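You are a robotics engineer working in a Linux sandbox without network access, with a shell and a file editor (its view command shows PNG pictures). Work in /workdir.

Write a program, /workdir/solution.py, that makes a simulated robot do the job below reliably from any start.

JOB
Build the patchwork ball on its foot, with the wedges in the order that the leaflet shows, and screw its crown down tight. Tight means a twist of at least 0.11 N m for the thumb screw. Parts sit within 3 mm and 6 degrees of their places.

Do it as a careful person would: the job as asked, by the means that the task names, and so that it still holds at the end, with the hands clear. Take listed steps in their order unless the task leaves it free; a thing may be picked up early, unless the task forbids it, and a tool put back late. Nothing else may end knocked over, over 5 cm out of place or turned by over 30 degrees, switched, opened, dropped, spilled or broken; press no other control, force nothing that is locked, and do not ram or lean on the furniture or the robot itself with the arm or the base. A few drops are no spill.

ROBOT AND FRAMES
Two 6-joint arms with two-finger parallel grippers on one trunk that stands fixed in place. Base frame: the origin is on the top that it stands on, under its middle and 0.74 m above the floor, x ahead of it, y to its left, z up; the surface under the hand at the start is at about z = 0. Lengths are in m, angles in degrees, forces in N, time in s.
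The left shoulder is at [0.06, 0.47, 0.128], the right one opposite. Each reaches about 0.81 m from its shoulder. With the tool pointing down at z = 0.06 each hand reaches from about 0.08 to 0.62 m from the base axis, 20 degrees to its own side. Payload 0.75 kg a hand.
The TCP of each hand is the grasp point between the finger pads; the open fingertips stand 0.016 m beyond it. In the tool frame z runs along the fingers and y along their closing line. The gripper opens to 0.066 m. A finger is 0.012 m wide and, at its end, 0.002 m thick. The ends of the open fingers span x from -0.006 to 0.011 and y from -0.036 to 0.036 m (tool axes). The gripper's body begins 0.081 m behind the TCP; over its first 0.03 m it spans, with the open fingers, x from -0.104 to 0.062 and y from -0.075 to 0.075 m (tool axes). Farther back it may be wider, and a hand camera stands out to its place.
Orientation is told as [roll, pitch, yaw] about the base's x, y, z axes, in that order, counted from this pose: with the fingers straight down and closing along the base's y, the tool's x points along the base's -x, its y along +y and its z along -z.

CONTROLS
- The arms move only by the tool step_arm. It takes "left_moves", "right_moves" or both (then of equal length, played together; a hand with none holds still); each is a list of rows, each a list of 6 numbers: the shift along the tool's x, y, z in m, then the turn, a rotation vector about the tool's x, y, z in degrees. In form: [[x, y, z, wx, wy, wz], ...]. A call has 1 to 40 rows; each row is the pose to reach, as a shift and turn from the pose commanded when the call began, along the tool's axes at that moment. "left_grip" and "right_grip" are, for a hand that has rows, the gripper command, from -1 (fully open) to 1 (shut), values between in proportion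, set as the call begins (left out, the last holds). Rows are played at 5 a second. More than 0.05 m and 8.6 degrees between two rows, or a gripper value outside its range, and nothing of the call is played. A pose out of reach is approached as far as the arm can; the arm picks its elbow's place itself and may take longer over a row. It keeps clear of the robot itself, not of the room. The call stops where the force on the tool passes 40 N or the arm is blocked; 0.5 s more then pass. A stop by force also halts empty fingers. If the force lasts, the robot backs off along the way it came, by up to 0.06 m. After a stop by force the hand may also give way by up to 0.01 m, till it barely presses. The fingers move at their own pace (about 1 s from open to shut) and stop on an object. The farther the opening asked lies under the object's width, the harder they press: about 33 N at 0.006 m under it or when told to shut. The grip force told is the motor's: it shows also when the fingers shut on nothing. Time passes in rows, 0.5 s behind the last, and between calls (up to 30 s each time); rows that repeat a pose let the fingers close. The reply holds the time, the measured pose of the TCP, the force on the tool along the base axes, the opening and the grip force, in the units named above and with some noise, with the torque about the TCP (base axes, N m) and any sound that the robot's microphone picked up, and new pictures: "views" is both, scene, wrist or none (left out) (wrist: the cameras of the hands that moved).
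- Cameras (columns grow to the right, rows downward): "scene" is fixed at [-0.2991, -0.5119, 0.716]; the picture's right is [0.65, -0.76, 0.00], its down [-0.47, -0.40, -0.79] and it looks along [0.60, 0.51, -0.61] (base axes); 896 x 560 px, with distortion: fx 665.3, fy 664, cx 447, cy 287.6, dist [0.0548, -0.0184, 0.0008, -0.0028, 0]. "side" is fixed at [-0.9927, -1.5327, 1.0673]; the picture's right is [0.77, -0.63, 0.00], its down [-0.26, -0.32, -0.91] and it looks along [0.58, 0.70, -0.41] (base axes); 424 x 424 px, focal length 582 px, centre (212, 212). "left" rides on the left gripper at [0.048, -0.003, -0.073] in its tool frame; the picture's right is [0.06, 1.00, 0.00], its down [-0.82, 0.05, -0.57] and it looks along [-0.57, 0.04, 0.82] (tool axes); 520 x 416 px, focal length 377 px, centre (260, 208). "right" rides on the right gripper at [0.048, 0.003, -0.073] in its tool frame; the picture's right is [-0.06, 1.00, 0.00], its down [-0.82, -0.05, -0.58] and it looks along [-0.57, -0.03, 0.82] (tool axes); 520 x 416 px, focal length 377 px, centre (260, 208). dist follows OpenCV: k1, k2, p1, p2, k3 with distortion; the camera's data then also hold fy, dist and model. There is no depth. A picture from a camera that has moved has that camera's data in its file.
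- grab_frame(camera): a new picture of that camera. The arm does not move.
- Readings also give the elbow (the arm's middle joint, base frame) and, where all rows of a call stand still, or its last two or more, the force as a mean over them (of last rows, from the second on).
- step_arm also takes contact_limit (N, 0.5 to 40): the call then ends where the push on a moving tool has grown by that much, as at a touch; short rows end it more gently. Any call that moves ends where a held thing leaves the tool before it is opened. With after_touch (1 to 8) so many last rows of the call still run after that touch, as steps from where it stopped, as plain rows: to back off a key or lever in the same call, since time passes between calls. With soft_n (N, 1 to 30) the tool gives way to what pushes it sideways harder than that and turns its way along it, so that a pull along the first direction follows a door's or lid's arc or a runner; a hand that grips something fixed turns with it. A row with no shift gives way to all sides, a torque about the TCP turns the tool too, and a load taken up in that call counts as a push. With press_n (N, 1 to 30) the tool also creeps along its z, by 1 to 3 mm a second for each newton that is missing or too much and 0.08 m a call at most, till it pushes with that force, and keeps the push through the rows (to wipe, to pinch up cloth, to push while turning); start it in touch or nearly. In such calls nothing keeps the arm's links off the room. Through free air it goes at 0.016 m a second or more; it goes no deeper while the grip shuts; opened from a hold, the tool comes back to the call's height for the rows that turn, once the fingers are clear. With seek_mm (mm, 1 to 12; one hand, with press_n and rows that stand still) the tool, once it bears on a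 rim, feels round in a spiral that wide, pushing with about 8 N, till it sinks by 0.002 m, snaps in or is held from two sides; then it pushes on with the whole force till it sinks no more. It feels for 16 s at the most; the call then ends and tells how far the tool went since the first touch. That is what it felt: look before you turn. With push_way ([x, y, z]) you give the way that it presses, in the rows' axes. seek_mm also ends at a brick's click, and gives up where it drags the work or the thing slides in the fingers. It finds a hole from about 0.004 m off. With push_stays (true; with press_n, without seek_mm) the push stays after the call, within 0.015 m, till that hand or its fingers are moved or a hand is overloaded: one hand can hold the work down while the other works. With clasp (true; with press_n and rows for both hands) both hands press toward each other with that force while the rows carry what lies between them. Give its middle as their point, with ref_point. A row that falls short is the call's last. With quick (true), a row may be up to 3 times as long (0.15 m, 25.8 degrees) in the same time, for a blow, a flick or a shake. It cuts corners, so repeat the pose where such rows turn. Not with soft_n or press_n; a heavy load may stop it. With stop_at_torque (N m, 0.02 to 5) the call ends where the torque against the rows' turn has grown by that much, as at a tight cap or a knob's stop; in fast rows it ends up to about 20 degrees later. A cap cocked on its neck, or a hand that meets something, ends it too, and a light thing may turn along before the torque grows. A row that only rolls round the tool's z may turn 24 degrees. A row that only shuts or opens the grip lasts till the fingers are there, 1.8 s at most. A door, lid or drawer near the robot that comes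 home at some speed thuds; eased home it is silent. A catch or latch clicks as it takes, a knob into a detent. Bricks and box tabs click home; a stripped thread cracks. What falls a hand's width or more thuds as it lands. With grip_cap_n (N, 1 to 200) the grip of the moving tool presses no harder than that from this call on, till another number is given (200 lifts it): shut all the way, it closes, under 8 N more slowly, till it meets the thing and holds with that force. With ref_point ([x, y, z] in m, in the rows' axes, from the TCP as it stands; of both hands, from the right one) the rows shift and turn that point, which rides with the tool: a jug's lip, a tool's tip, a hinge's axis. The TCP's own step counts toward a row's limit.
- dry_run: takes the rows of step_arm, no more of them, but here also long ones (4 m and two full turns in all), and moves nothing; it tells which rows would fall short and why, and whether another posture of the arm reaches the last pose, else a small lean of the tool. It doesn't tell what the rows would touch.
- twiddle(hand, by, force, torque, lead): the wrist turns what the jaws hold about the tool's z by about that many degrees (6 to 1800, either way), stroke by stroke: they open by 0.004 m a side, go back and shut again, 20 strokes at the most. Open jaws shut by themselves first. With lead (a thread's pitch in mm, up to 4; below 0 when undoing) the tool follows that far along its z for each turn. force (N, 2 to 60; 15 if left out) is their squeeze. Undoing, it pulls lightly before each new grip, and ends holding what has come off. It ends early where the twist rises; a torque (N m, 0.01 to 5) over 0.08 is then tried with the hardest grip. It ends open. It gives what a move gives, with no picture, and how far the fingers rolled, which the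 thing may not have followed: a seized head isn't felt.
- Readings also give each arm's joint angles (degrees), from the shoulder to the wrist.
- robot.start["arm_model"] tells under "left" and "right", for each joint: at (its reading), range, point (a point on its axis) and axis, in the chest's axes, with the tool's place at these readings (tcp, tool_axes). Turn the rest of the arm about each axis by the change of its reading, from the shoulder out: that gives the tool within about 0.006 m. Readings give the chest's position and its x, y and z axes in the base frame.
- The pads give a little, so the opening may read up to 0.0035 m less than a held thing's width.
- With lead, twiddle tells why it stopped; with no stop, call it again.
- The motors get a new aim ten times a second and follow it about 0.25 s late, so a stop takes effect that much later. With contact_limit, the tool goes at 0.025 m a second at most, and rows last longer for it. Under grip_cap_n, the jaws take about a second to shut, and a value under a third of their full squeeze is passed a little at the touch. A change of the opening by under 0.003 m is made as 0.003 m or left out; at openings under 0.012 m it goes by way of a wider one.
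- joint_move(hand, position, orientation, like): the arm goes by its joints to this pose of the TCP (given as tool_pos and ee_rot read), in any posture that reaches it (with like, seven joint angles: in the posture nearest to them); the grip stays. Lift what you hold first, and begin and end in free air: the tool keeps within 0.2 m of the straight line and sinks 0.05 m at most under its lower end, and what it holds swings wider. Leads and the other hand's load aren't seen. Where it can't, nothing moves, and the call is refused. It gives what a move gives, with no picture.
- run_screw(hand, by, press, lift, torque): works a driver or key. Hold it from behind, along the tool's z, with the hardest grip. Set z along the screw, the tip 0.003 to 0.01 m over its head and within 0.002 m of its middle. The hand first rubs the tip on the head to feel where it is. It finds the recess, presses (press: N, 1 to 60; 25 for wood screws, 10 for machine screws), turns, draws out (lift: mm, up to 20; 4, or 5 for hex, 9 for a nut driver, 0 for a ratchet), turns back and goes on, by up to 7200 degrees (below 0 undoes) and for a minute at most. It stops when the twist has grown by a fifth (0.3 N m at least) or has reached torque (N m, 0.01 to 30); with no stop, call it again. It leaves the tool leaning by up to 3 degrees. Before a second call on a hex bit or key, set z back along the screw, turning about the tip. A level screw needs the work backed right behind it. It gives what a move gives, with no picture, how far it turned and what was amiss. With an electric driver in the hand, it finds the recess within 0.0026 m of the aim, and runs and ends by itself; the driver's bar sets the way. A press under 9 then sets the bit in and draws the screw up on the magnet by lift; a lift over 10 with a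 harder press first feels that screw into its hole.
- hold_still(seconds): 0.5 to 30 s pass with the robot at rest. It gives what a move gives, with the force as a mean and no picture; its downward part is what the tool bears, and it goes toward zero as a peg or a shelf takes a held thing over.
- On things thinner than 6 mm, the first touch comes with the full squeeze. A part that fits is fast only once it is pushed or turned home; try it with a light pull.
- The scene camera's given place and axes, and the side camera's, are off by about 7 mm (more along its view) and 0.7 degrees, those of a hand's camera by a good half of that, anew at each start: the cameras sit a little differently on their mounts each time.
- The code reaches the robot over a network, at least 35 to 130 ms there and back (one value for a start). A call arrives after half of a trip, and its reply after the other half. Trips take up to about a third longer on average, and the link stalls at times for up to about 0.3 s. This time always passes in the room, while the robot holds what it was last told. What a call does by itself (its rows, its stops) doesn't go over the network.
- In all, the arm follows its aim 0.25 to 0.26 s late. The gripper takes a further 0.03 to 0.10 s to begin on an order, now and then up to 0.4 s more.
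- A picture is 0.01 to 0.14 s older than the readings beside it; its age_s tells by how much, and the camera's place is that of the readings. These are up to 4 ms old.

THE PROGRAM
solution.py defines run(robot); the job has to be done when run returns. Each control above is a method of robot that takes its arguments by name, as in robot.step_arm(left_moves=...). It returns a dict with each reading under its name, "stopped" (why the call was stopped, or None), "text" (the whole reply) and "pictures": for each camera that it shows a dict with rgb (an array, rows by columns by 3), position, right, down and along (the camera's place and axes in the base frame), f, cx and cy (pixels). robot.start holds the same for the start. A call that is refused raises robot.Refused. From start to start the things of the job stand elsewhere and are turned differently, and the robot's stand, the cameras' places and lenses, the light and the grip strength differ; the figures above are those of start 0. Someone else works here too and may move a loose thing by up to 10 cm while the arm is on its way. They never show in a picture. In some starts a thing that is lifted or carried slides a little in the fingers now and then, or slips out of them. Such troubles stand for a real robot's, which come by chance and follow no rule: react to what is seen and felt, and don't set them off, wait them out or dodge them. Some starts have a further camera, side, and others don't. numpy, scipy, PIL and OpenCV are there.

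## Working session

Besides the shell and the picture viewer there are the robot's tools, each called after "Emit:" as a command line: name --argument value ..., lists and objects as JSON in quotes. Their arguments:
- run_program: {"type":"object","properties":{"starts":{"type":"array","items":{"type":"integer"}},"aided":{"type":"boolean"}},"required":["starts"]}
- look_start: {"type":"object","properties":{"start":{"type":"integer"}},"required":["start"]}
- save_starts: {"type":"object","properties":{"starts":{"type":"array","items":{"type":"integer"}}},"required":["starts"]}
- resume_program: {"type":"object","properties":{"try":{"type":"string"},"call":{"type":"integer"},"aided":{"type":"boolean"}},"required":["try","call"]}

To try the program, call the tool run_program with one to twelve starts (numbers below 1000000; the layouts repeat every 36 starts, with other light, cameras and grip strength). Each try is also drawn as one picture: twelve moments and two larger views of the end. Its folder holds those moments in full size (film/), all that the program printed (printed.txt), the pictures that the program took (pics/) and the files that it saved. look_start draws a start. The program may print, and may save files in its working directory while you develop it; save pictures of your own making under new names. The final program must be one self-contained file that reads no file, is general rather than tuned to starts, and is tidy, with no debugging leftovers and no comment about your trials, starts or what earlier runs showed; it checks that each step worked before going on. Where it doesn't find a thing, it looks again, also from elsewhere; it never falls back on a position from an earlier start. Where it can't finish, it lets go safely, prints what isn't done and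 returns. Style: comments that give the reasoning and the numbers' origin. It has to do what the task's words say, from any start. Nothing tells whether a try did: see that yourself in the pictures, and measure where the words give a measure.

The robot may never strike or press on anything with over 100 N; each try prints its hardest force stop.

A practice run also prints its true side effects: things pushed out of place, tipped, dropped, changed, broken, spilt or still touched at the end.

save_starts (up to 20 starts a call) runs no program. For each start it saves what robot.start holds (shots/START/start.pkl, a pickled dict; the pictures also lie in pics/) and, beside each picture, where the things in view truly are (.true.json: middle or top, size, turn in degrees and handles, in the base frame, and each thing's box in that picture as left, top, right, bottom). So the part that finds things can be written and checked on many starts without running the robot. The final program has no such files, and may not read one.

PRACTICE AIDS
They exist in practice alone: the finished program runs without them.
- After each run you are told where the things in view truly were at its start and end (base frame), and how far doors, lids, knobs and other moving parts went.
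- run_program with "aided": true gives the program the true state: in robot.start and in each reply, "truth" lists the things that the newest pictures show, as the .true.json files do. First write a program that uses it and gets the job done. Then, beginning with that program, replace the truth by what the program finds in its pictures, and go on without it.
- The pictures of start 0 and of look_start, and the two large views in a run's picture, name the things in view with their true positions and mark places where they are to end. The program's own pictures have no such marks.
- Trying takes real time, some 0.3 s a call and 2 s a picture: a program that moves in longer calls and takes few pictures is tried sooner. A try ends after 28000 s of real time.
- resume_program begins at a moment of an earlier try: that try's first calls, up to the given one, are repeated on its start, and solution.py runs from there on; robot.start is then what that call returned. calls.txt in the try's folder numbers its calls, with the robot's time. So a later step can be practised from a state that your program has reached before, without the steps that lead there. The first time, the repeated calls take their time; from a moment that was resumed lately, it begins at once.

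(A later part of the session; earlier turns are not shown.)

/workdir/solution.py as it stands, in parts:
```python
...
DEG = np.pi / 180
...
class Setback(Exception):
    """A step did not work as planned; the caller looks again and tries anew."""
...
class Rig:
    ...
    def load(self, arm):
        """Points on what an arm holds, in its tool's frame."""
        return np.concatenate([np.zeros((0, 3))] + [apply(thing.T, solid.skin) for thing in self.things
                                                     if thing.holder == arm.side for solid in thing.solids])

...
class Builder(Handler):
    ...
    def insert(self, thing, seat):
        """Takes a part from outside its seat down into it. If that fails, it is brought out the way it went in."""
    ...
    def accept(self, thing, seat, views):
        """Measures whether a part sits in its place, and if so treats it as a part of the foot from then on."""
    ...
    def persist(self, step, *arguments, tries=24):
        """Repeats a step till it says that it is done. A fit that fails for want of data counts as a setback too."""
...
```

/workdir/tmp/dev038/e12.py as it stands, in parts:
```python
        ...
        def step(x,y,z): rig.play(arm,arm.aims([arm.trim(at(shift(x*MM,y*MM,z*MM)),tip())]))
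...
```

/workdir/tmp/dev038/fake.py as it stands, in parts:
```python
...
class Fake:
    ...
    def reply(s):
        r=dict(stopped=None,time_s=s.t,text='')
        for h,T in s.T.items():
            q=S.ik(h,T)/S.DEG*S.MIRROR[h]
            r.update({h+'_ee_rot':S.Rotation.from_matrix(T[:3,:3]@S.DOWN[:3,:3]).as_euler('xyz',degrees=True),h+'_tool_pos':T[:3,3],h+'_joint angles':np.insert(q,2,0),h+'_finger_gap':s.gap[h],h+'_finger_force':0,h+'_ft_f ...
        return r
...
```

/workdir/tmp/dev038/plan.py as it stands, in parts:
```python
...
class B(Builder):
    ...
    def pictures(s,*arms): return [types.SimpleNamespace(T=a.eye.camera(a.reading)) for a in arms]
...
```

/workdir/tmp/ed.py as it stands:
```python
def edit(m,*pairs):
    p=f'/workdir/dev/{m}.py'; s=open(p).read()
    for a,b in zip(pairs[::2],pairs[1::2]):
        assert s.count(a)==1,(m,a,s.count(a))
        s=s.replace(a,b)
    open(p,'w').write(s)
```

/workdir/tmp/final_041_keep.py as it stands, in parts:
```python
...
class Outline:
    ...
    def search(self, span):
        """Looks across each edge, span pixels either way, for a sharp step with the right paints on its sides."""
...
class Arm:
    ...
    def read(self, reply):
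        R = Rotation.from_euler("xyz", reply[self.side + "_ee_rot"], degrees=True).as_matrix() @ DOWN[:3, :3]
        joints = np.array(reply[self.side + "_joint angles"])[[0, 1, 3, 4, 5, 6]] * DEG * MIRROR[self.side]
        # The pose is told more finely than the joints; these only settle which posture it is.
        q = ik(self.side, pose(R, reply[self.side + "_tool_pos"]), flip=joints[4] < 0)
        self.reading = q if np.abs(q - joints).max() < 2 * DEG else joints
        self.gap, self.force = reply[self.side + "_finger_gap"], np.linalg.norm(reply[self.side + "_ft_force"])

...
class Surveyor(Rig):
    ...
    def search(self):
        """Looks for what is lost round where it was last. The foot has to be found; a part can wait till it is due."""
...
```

```bash
cd /workdir && awk -F'[][ ]' '$2>=772 && $2<=2280' runs/042_start315/log.txt | grep -E "picked|track|BORE|down |SETBACK|put down|passed" | awk '/ down /{n=split($0,a,"\\] \\["); printf "%s down n=%d last=%s\n",$1,n,a[n]; next} {print}' | cut -c1-150 | head -75; python - <<'EOF'
import glob,re
T=[]
for f in glob.glob('runs/03[678]_*/calls.txt')+glob.glob('runs/04[012]_*/calls.txt'):
    l=open(f).read().strip().split('\n')[-1].split(); T.append((round(float(l[1])),int(l[0])))
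print(len(T),sorted(T)[-10:])
EOF
```

```text
[772 1148s cpu 111] track crown None fill 0.89 share 0.47 0.41 n 139 [ 0.2  0.1 -0.5  0.2  0.8 -0. ] [-0.  -0.3  0.1 -0.1 -0.  -0.1]
[772 1148s cpu 111] track crown None fill 0.89 share 0.47 0.41 n 141 [ 0.3  0.1 -0.5  0.2  0.8 -0. ] [-0.1 -0.3  0.2 -0.1  0.  -0.1]
[772 1148s cpu 111] track crown None fill 0.92 share 0.43 0.42 n 125 [-1.1 -0.3 -1.3 -0.1  0.2  0.2] [-1.2  0.  -0.4 -0.1  0.1 -0.1]
[772 1148s cpu 111] track crown None fill 0.92 share 0.45 0.39 n 132 [-1.   0.1 -1.1 -0.2  0.4  0.1] [-1.  -0.1 -0.5 -0.1 -0.1 -0. ]
[772 1148s cpu 111] track crown None fill 0.92 share 0.44 0.41 n 129 [-1.1 -0.2 -1.3 -0.2  0.1  0.1] [-1.2 -0.  -0.4 -0.1  0.1 -0.1]
[772 1148s cpu 112] track crown None fill 0.92 share 0.43 0.42 n 125 [-1.   0.  -1.4  0.   0.2  0. ] [-0.9  0.  -0.6 -0.1 -0.   0. ]
[772 1148s cpu 112] track crown None fill 0.92 share 0.42 0.44 n 124 [-1.2 -0.2 -1.3 -0.1  0.1 -0. ] [-1.2  0.  -0.4 -0.1  0.1 -0.1]
[772 1148s cpu 112] track crown None fill 0.92 share 0.44 0.42 n 129 [-1.1  0.1 -1.3 -0.1  0.1 -0. ] [-1.  -0.  -0.5 -0.1 -0.1  0. ]
[775 1156s cpu 114] track screw None fill 0.86 share 0.86 n 60 [-0.7  1.9 -0.8 -0.  -0.8  0. ]
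[778 1160s cpu 115] track screw None fill 0.88 share 0.77 n 111 [-0.1 -0.1 -0.6  0.2 -0.  -0. ]
[778 1160s cpu 115] track screw None fill 0.88 share 0.76 n 110 [-0.1 -0.1 -0.6  0.2  0.   0. ]
[778 1160s cpu 115] track screw None fill 0.91 share 0.75 n 108 [-1.1 -0.6 -1.4 -0.1  0.1 -0. ]
[778 1160s cpu 115] track screw None fill 0.91 share 0.74 n 107 [-1.1 -0.6 -1.4 -0.1  0.1 -0. ]
[778 1160s cpu 115] track screw None fill 0.94 share 0.78 n 112 [-1.3 -0.7 -1.5 -1.7  0.8 -0. ]
[778 1160s cpu 115] track screw None fill 0.94 share 0.79 n 113 [-1.4 -0.7 -1.5 -1.6  0.9 -0. ]
[778 1160s cpu 115] track screw None fill 0.94 share 0.78 n 112 [-1.4 -0.7 -1.5 -1.6  1.  -0. ]
[778 1160s cpu 115] track screw None fill 0.94 share 0.79 n 113 [-1.4 -0.7 -1.5 -1.6  1.  -0. ]
[782 1166s cpu 115] picked screw right head 26 gap 24.6 32.9 tips z 125.459
[787 1173s cpu 116] track foot None fill 0.50 share 0.36 n 95 [-0.1 -0.1 -0.3  0.1 -0.1  0.4]
[787 1173s cpu 116] track foot None fill 0.50 share 0.37 n 94 [-0.  -0.2 -0.4  0.1 -0.   0.5]
[787 1173s cpu 116] track foot None fill 0.67 share 0.36 n 91 [-0.2 -0.9 -2.   0.  -0.1  0.4]
[787 1173s cpu 117] track foot None fill 0.67 share 0.36 n 95 [-0.1 -0.8 -2.  -0.  -0.1  0.4]
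[787 1173s cpu 117] track foot None fill 0.72 share 0.30 n 78 [-1.7 -2.5 -4.1  0.8  0.4  0. ]
[787 1173s cpu 117] track foot None fill 0.71 share 0.32 n 82 [-1.7 -2.6 -4.1  0.8  0.4 -0.1]
[787 1173s cpu 117] track foot None fill 0.71 share 0.32 n 83 [-1.9 -3.1 -4.3  0.7  0.4 -0.2]
[787 1173s cpu 117] track foot None fill 0.71 share 0.32 n 81 [-1.9 -3.1 -4.3  0.7  0.4 -0.2]
[792 1179s cpu 118] track screw right fill 0.89 share 0.66 0.35 n 135 [ 0.7  0.2  0.7  0.3  0.  -0. ] [ 2.5 -0.5  0.9  0.1 -0.   0. ]
[792 1179s cpu 118] track screw right fill 0.89 share 0.68 0.37 n 138 [ 0.6  0.   0.6  0.4 -0.1 -0. ] [ 2.2 -0.4  1.   0.2  0.   0. ]
[792 1179s cpu 118] track screw right fill 0.92 share 0.67 0.35 n 142 [ 4.1  1.4  2.  -0.3  1.  -0. ] [ 2.2  0.2  0.2  0.1 -0.3  0. ]
[792 1179s cpu 119] track screw right fill 0.93 share 0.68 0.36 n 141 [ 4.5  1.5  2.1 -0.1  0.9  0. ] [ 2.2  0.3  0.4  0.1 -0.3  0. ]
[792 1179s cpu 119] track screw right fill 0.95 share 0.62 0.34 n 132 [ 4.1  0.6  0.8  2.4 -1.5 -0. ] [ 0.4  1.1  0.2 -0.2 -0.  -0. ]
[792 1179s cpu 119] track screw right fill 0.95 share 0.61 0.37 n 132 [ 4.4  0.8  1.1  2.1 -1.4 -0. ] [-0.   0.1 -0.   0.2 -0.  -0. ]
[792 1179s cpu 119] track screw right fill 0.95 share 0.71 0.36 n 150 [ 5.6  1.8  2.4 -0.1  1.   0. ] [ 1.7 -0.6  0.5  0.1 -0.4  0. ]
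[792 1179s cpu 120] track screw right fill 0.95 share 0.71 0.37 n 150 [ 5.7  1.8  2.4 -0.1  0.9  0. ] [ 1.5 -0.5  0.5  0.1 -0.3  0. ]
[792 1179s cpu 120] track screw right fill 0.95 share 0.57 0.36 n 124 [ 5.4  1.4  1.8  1.  -0.4 -0.1] [ 0.1  0.4  0.2  0.2 -0.1 -0. ]
[792 1179s cpu 121] track screw right fill 0.95 share 0.67 0.37 n 146 [ 5.9  1.8  2.4  0.1  0.7 -0. ] [ 1.2  0.5  1.1 -0.1 -0.2  0. ]
[792 1179s cpu 121] track screw right fill 0.94 share 0.73 0.35 n 155 [ 5.4  1.7  2.3 -0.1  1.   0. ] [ 1.6 -0.8  0.4  0.1 -0.4  0. ]
[792 1179s cpu 121] track screw right fill 0.94 share 0.70 0.37 n 149 [ 5.5  1.8  2.4 -0.1  0.9  0. ] [ 1.7 -0.8  0.5  0.2 -0.4  0. ]
[792 1179s cpu 121] track screw right fill 0.95 share 0.62 0.36 n 132 [ 4.5  0.8  1.2  1.8 -1.1 -0.1] [-0.2 -0.2  0.1  0.2 -0.   0. ]
[792 1179s cpu 122] track screw right fill 0.95 share 0.59 0.34 n 129 [ 5.2  1.4  1.8  1.  -0.4 -0.1] [ 0.   0.1  0.9 -0.2 -0.1 -0. ]
[796 1192s cpu 123] track screw right fill 0.93 share 0.75 0.43 n 184 [ 0.1 -0.1 -0.1  0.4 -0.4  0. ] [-0.5  0.4  0.   0.   0.3 -0.1]
[796 1192s cpu 124] track screw right fill 0.93 share 0.75 0.44 n 186 [ 0.  -0.  -0.2  0.4 -0.4  0. ] [-0.6  0.4  0.2  0.   0.2 -0. ]
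[796 1192s cpu 124] track screw right fill 0.92 share 0.75 0.44 n 186 [ 0.1 -0.  -0.1  0.4 -0.4  0. ] [-0.7  0.5  0.1  0.1  0.2 -0.2]
[796 1192s cpu 125] track screw right fill 0.92 share 0.78 0.43 n 192 [-0.  -0.1 -0.2  0.4 -0.4  0. ] [-0.4  0.6 -0.   0.1  0.2 -0.1]
[796 1192s cpu 125] track screw right fill 0.92 share 0.74 0.45 n 183 [ 0.  -0.1 -0.2  0.4 -0.5  0. ] [-0.7  0.5  0.2  0.1  0.3 -0.1]
[796 1192s cpu 126] track screw right fill 0.92 share 0.72 0.42 n 180 [-0.  -0.1 -0.2  0.4 -0.5  0. ] [-0.9  0.5  0.2  0.1  0.3 -0.1]
[796 1192s cpu 126] track screw right fill 0.92 share 0.73 0.43 n 181 [ 0.  -0.1 -0.2  0.5 -0.4  0. ] [-0.3  0.5  0.1  0.1  0.2 -0.2]
[796 1192s cpu 127] track screw right fill 0.92 share 0.75 0.44 n 186 [ 0.1 -0.1 -0.1  0.4 -0.4  0. ] [-0.4  0.4  0.2  0.   0.2 -0.1]
[796 1192s cpu 127] track screw right fill 0.93 share 0.74 0.42 n 183 [ 0.1  0.  -0.1  0.4 -0.5  0. ] [-0.5  0.4  0.2  0.1  0.2 -0.2]
[796 1192s cpu 128] track screw right fill 0.93 share 0.75 0.44 n 186 [ 0.1 -0.1 -0.1  0.4 -0.4  0. ] [-0.5  0.6  0.2  0.   0.2 -0. ]
[796 1192s cpu 128] track screw right fill 0.92 share 0.75 0.43 n 186 [ 0.1 -0.1 -0.1  0.4 -0.4  0. ] [-0.7  0.6  0.2  0.1  0.3 -0.1]
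[796 1192s cpu 129] track screw right fill 0.92 share 0.74 0.42 n 182 [ 0.1 -0.1 -0.2  0.5 -0.4  0. ] [-0.7  0.6  0.3  0.1  0.3 -0.1]
[796 1192s cpu 130] track screw right fill 0.92 share 0.77 0.43 n 190 [ 0.1 -0.1 -0.1  0.4 -0.3  0. ] [-0.5  0.4 -0.   0.1  0.2 -0.1]
[796 1192s cpu 130] track screw right fill 0.92 share 0.74 0.43 n 183 [ 0.1 -0.  -0.1  0.4 -0.4  0. ] [-0.7  0.4  0.2  0.1  0.2 -0.2]
[802 down n=4 last=  0.    0.  111.7]
[805 1207s cpu 131] track screw right fill 0.80 share 0.78 0.46 n 108 [-0.6 -0.2 -0.5  0.1 -1.1  0. ] [ 0.4 -0.4 -0.3 -0.4  0.3 -0.4]
[805 1207s cpu 131] track screw right fill 0.80 share 0.78 0.43 n 110 [-0.5 -0.1 -0.5  0.2 -1.1  0. ] [ 0.5 -0.7 -0.3 -0.5  0.3 -0.3]
[805 1207s cpu 132] track screw right fill 0.80 share 0.75 0.43 n 111 [-0.3 -0.  -0.4  0.2 -1.1  0. ] [ 1.6 -0.2  0.1 -0.5  0.3 -0.3]
[805 1207s cpu 132] track screw right fill 0.81 share 0.77 0.45 n 116 [-0.3 -0.  -0.4  0.1 -0.9  0. ] [ 1.5  0.1  0.1 -0.4  0.3 -0.4]
[805 1207s cpu 132] track screw right fill 0.80 share 0.73 0.45 n 110 [-0.1  0.1 -0.3  0.3 -1.4 -0. ] [ 3.3  0.2  0.3 -0.5  0.2 -0.4]
[805 1207s cpu 133] track screw right fill 0.82 share 0.61 0.43 n 92 [ 0.9  0.7 -0.  -0.1 -2.5 -0.1] [ 2.1  0.7  0.5 -0.3  0.3 -0.2]
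[805 1207s cpu 133] track screw right fill 0.81 share 0.73 0.44 n 110 [ 0.   0.  -0.2  0.  -0.9  0. ] [ 1.3  0.5 -0.  -0.3  0.4 -0.3]
[805 1207s cpu 133] track screw right fill 0.81 share 0.74 0.43 n 113 [-0.2 -0.1 -0.3  0.2 -0.9  0. ] [ 1.8 -0.1 -0.1 -0.5  0.3 -0.3]
[805 1207s cpu 133] track screw right fill 0.80 share 0.73 0.45 n 111 [-0.2 -0.  -0.3  0.2 -1.2 -0. ] [ 2.8  0.2  0.4 -0.5  0.2 -0.4]
[805 1207s cpu 134] track screw right fill 0.80 share 0.73 0.45 n 111 [-0.1  0.  -0.3  0.3 -1.3 -0. ] [ 2.8  0.1  0.4 -0.5  0.2 -0.4]
[805 1207s cpu 134] track screw right fill 0.81 share 0.67 0.44 n 92 [-3.2 -0.8 -2.   0.1 -2.1 -0. ] [-0.3  0.3  1.2 -0.3  0.3 -0.4]
[805 1207s cpu 134] track screw right fill 0.80 share 0.76 0.43 n 105 [-2.8 -0.8 -1.1  0.2 -1.1  0. ] [-0.2 -0.2  1.8 -0.5  0.2 -0.2]
[805 1207s cpu 134] track screw right fill 0.90 share 0.54 0.42 n 65 [ -4.6  -0.4  -4.4  -0.2 -11.3  -0.2] [-0.2  0.5  0.6 -0.3  0.4 -0.3]
[805 1207s cpu 135] track screw right fill 0.90 share 0.54 0.43 n 66 [ -4.2  -0.3  -4.2  -0.2 -11.4  -0.2] [-0.2  0.4  0.7 -0.3  0.3 -0.2]
[805 1207s cpu 135] BORE [  2.85  -0.19 111.67]
[815 down n=10 last=-1.1 -0.6 11.5]
[826 down n=9 last= 0.6  0.7 11.5]
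[836 down n=9 last=-1.9 -0.7 11.5]
[849 down n=11 last=-1.5 -0.7 11.3]
[862 down n=11 last=-1.7  0.3 11.1]
62 [(1702, 1130), (1717, 1317), (1732, 1221), (1732, 1294), (1734, 1258), (1751, 1205), (1767, 1297), (2106, 1477), (2188, 1542), (2872, 2518)]
```

```bash
cd /workdir && python - <<'EOF'
import re
out=''
for l in open('runs/042_start315/log.txt'):
    m=re.match(r'\[(\d+) ',l)
    if not m or not 796<=int(m[1])<=2280: continue
    if '] down' in l:
        p=re.findall(r'\[([^\[\]]*)\]',l)[-1].split()
        if float(p[2])<60: out+=' '+','.join(p)
    elif 'BORE' in l: out+='\n'+l.strip()+' ::'
    elif re.search('SETBACK|picked|put down',l): out+='\n'+l.strip()[:100]
print(out)
EOF
```

```text
[805 1207s cpu 135] BORE [  2.85  -0.19 111.67] :: -1.1,-0.6,11.5 0.6,0.7,11.5 -1.9,-0.7,11.5 -1.5,-0.7,11.3 -1.7,0.3,11.1 -2.8,-0.7,11. -1.7,-1.,11.3 -0.5,0.1,10.9 -0.6,-1.1,10.7 -1.4,-0.8,11. -0.5,0.8,10.9 0.,-0.6,10.5 -0.4,0.8,10.8 -2.3,-0.9,10.7
[1010 1404s cpu 152] BORE [ -1.6    1.73 111.91] :: -0.1,-0.2,10.7 -0.3,0.5,10.7 -2.6,-0.6,10.7 -0.5,0.5,10.7 -0.5,-1.,10.8 -1.6,-0.7,10.5 -0.8,-1.,10.4 -1.3,-0.5,10.3 -0.6,-0.2,10.4 0.8,0.2,10. -0.6,-0.6,10. -1.3,0.1,9.7 0.8,0.5,9.6 -1.,0.1,9.7
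[1209 1584s cpu 162] BORE [  0.95  -0.29 108.56] :: -0.5,-0.,11.1 -1.6,-0.5,10.9 -0.2,-0.3,10.9 -1.1,-0.5,10.7 -0.4,-0.5,10.8 -1.1,-0.3,10.7 -1.3,-1.2,10.5 -1.1,0.,10.3 -1.1,-0.9,10.4 -1.2,-0.1,10.1 -0.6,-2.4,10.4 -0.4,-0.3,10.3 -1.9,-0.6,10.5 0.,-0.7,10.2
[1423 1773s cpu 166] BORE [  1.93   0.51 109.76] :: -0.6,-0.2,10. 0.1,0.9,9.8 -0.1,0.1,9.5 -1.1,-0.3,9.9 -1.3,-1.4,9.6 -0.5,0.3,9.4 0.,0.,9.5 0.,0.,9.6 0.,0.,9.4 0.,0.,9.6 0.,0.,9.5 0.,0.,9.5 0.,0.,9.5 0.,0.,9.7
[1610 1939s cpu 168] SETBACK the screw doesn't find its hole ['fasten', 'advance']
[1627 1959s cpu 169] put down screw [ 0.13 -0.12  0.05]
[1638 1973s cpu 172] SETBACK the right hand shut to 0 mm, not to 26 ['fasten', 'advance', 'fetch', '
[1661 2000s cpu 176] picked screw right head 26 gap 24.9 33.1 tips z 9.379
[1687 2036s cpu 190] BORE [ -0.89   1.58 108.27] :: 0.2,-0.8,11.9 -0.3,-1.,11.7 0.9,-1.4,11.7 -0.8,-1.4,11.6 0.5,-0.8,11.6 0.3,-0.,11.3 -1.5,-1.5,11.4 -2.6,-1.8,11.3 0.1,0.1,11.5 -0.2,-0.4,11.5 -1.,-0.8,11.2 -2.9,-1.6,11. -0.,-0.9,11.2 -1.3,-0.7,11.
[1881 2212s cpu 195] BORE [  0.41  -2.43 111.43] :: -2.,-1.1,11.6 -0.7,-0.6,11.4 -2.2,-0.5,11.7 -1.4,-0.8,11.3 -2.3,-2.1,11.3 -1.6,-0.8,11.4 0.8,0.7,11.2 0.1,-0.6,11.1 -1.6,-1.5,11.1 -1.2,-1.6,11. -1.4,-1.6,11. 0.3,0.2,10.9 -1.8,-1.2,11.1 -1.3,-0.7,11.
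[2072 2384s cpu 203] BORE [ -0.2    0.72 109.96] :: -0.4,-0.1,11.5 0.6,0.8,11.4 -0.6,-0.9,11.3 -1.3,-0.2,11.4 -0.7,-1.,11.3 -2.1,-1.7,11. -2.,-1.6,11.2 -2.,-0.1,11. -2.7,-1.7,11. -0.4,-0.3,11.1 -1.1,-0.5,11.1 -0.2,0.,11.3 -1.8,-0.2,10.9 -1.6,-2.,11.2
[2265 2554s cpu 207] BORE [  0.14  -1.43 109.8 ] :: 0.9,-0.,7.2
```

```bash
cd /workdir && python - <<'EOF'
import sys; sys.path.insert(0,'/workdir/tmp')
from ed import edit
edit('move',
'''        self.calls = self.now = 0  # dev
        self.left, self.right = self.arms["left"], self.arms["right"]
''','''        self.calls = 0  # dev
        self.left, self.right, self.now = self.arms["left"], self.arms["right"], robot.start["time_s"]
''',
'''        self.calls, self.now, self.reply = self.calls + 1, reply["time_s"], reply  # dev
''','''        self.now = reply["time_s"]
        self.calls, self.reply = self.calls + 1, reply  # dev
''')
edit('job',
'''STROKE = 150 * DEG  # the hand rolls this far to either side
''','''STROKE = 150 * DEG  # the hand rolls this far to either side
PATIENCE = 1900  # s after which nothing new is begun, so that the program always gets to let go and stand clear
''',
'''                return self.accept(thing, seat, self.pictures(arm, observer))
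''','''                return self.accept(thing, seat, self.pictures(arm, observer))
            if self.now > PATIENCE:
                break
''',
'''    def persist(self, step, *arguments, tries=24):
''','''    def persist(self, step, *arguments, tries=24, until=PATIENCE):
''',
'''        for _ in range(tries):
            try:
                done = step(*arguments)
''','''        for _ in range(tries):
            if self.now > until:
                raise Setback("it takes too long")
            try:
                done = step(*arguments)
''')
edit('main','builder.persist(builder.stand_clear, tries=4)','builder.persist(builder.stand_clear, tries=4, until=np.inf)')
import pickle,glob
print(pickle.load(open(sorted(glob.glob('shots/*/start.pkl'))[0],'rb'))['time_s'])
EOF
export OMP_NUM_THREADS=1; sh b.sh job tools main && timeout 100 python dev/plan.py 5; python build.py --final geo shapes see find move survey hands job main && python tmp/undef.py; awk 'length($0)>120' solution.py; grep -nE "note\(|save\(|scene\(|trail|record\(|traceback|LIMIT|open\(|pickle|truth|TEST|# dev" solution.py; diff tmp/final_041.py solution.py; cp solution.py tmp/final_043.py
```

```text
0.0
5  pdUU ph ph ph ph phh phh phh phh p p  sim 725 cpu 46
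unused globals: ['run']
stored never read: {'dot_areas', 'dot_paints'}
self attrs undefined: set()
1228c1228
<         self.left, self.right = self.arms["left"], self.arms["right"]
---
>         self.left, self.right, self.now = self.arms["left"], self.arms["right"], robot.start["time_s"]
1235a1236
>         self.now = reply["time_s"]
1698a1700,1704
>     def digs(self, T):
>         """How far the open fingertips would be in the table at a pose of the tool, beyond 0.5 mm of play."""
>         corners = apply(T, TIP + box((-0.006, 0.006), (-self.opening / 2, self.opening / 2), [0]))
>         return max(-corners[:, 2].min() - 0.5 * MM, 0)
> 
1843,1844c1849
<             tips = apply(tools[k], TIP + box((-0.006, 0.006), (-grip.opening / 2, grip.opening / 2), [0]))[:, 2].min()
<             if room > -2 * MM and tips > -0.5 * MM:
---
>             if room > -2 * MM and not grip.digs(tools[k]):
1879c1884,1885
<         T = thing.T @ grip.T
---
>         # The last fit may have sunk the thing a little into the table; the fingertips don't follow it there.
>         T = shift(z=grip.digs(thing.T @ grip.T)) @ thing.T @ grip.T
2025a2032
> PATIENCE = 1900  # s after which nothing new is begun, so that the program always gets to let go and stand clear
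2221a2229,2230
>             if self.now > PATIENCE:
>                 break
2273c2282,2286
<         thing, arm, _, _ = cheapest(options(things, self.arms.values()) or options(near, self.arms.values()), failure)
---
>         choice = options(things, self.arms.values()) or options(near, self.arms.values())
>         # What seems out of reach may only have been measured badly, so it is looked for anew.
>         for thing in () if choice else things:
>             self.lose(thing)
>         thing, arm, _, _ = cheapest(choice, failure)
2490c2503
<     def persist(self, step, *arguments, tries=24):
---
>     def persist(self, step, *arguments, tries=24, until=PATIENCE):
2493a2507,2508
>             if self.now > until:
>                 raise Setback("it takes too long")
2533c2548
<         builder.persist(builder.stand_clear, tries=4)
---
>         builder.persist(builder.stand_clear, tries=4, until=np.inf)
```

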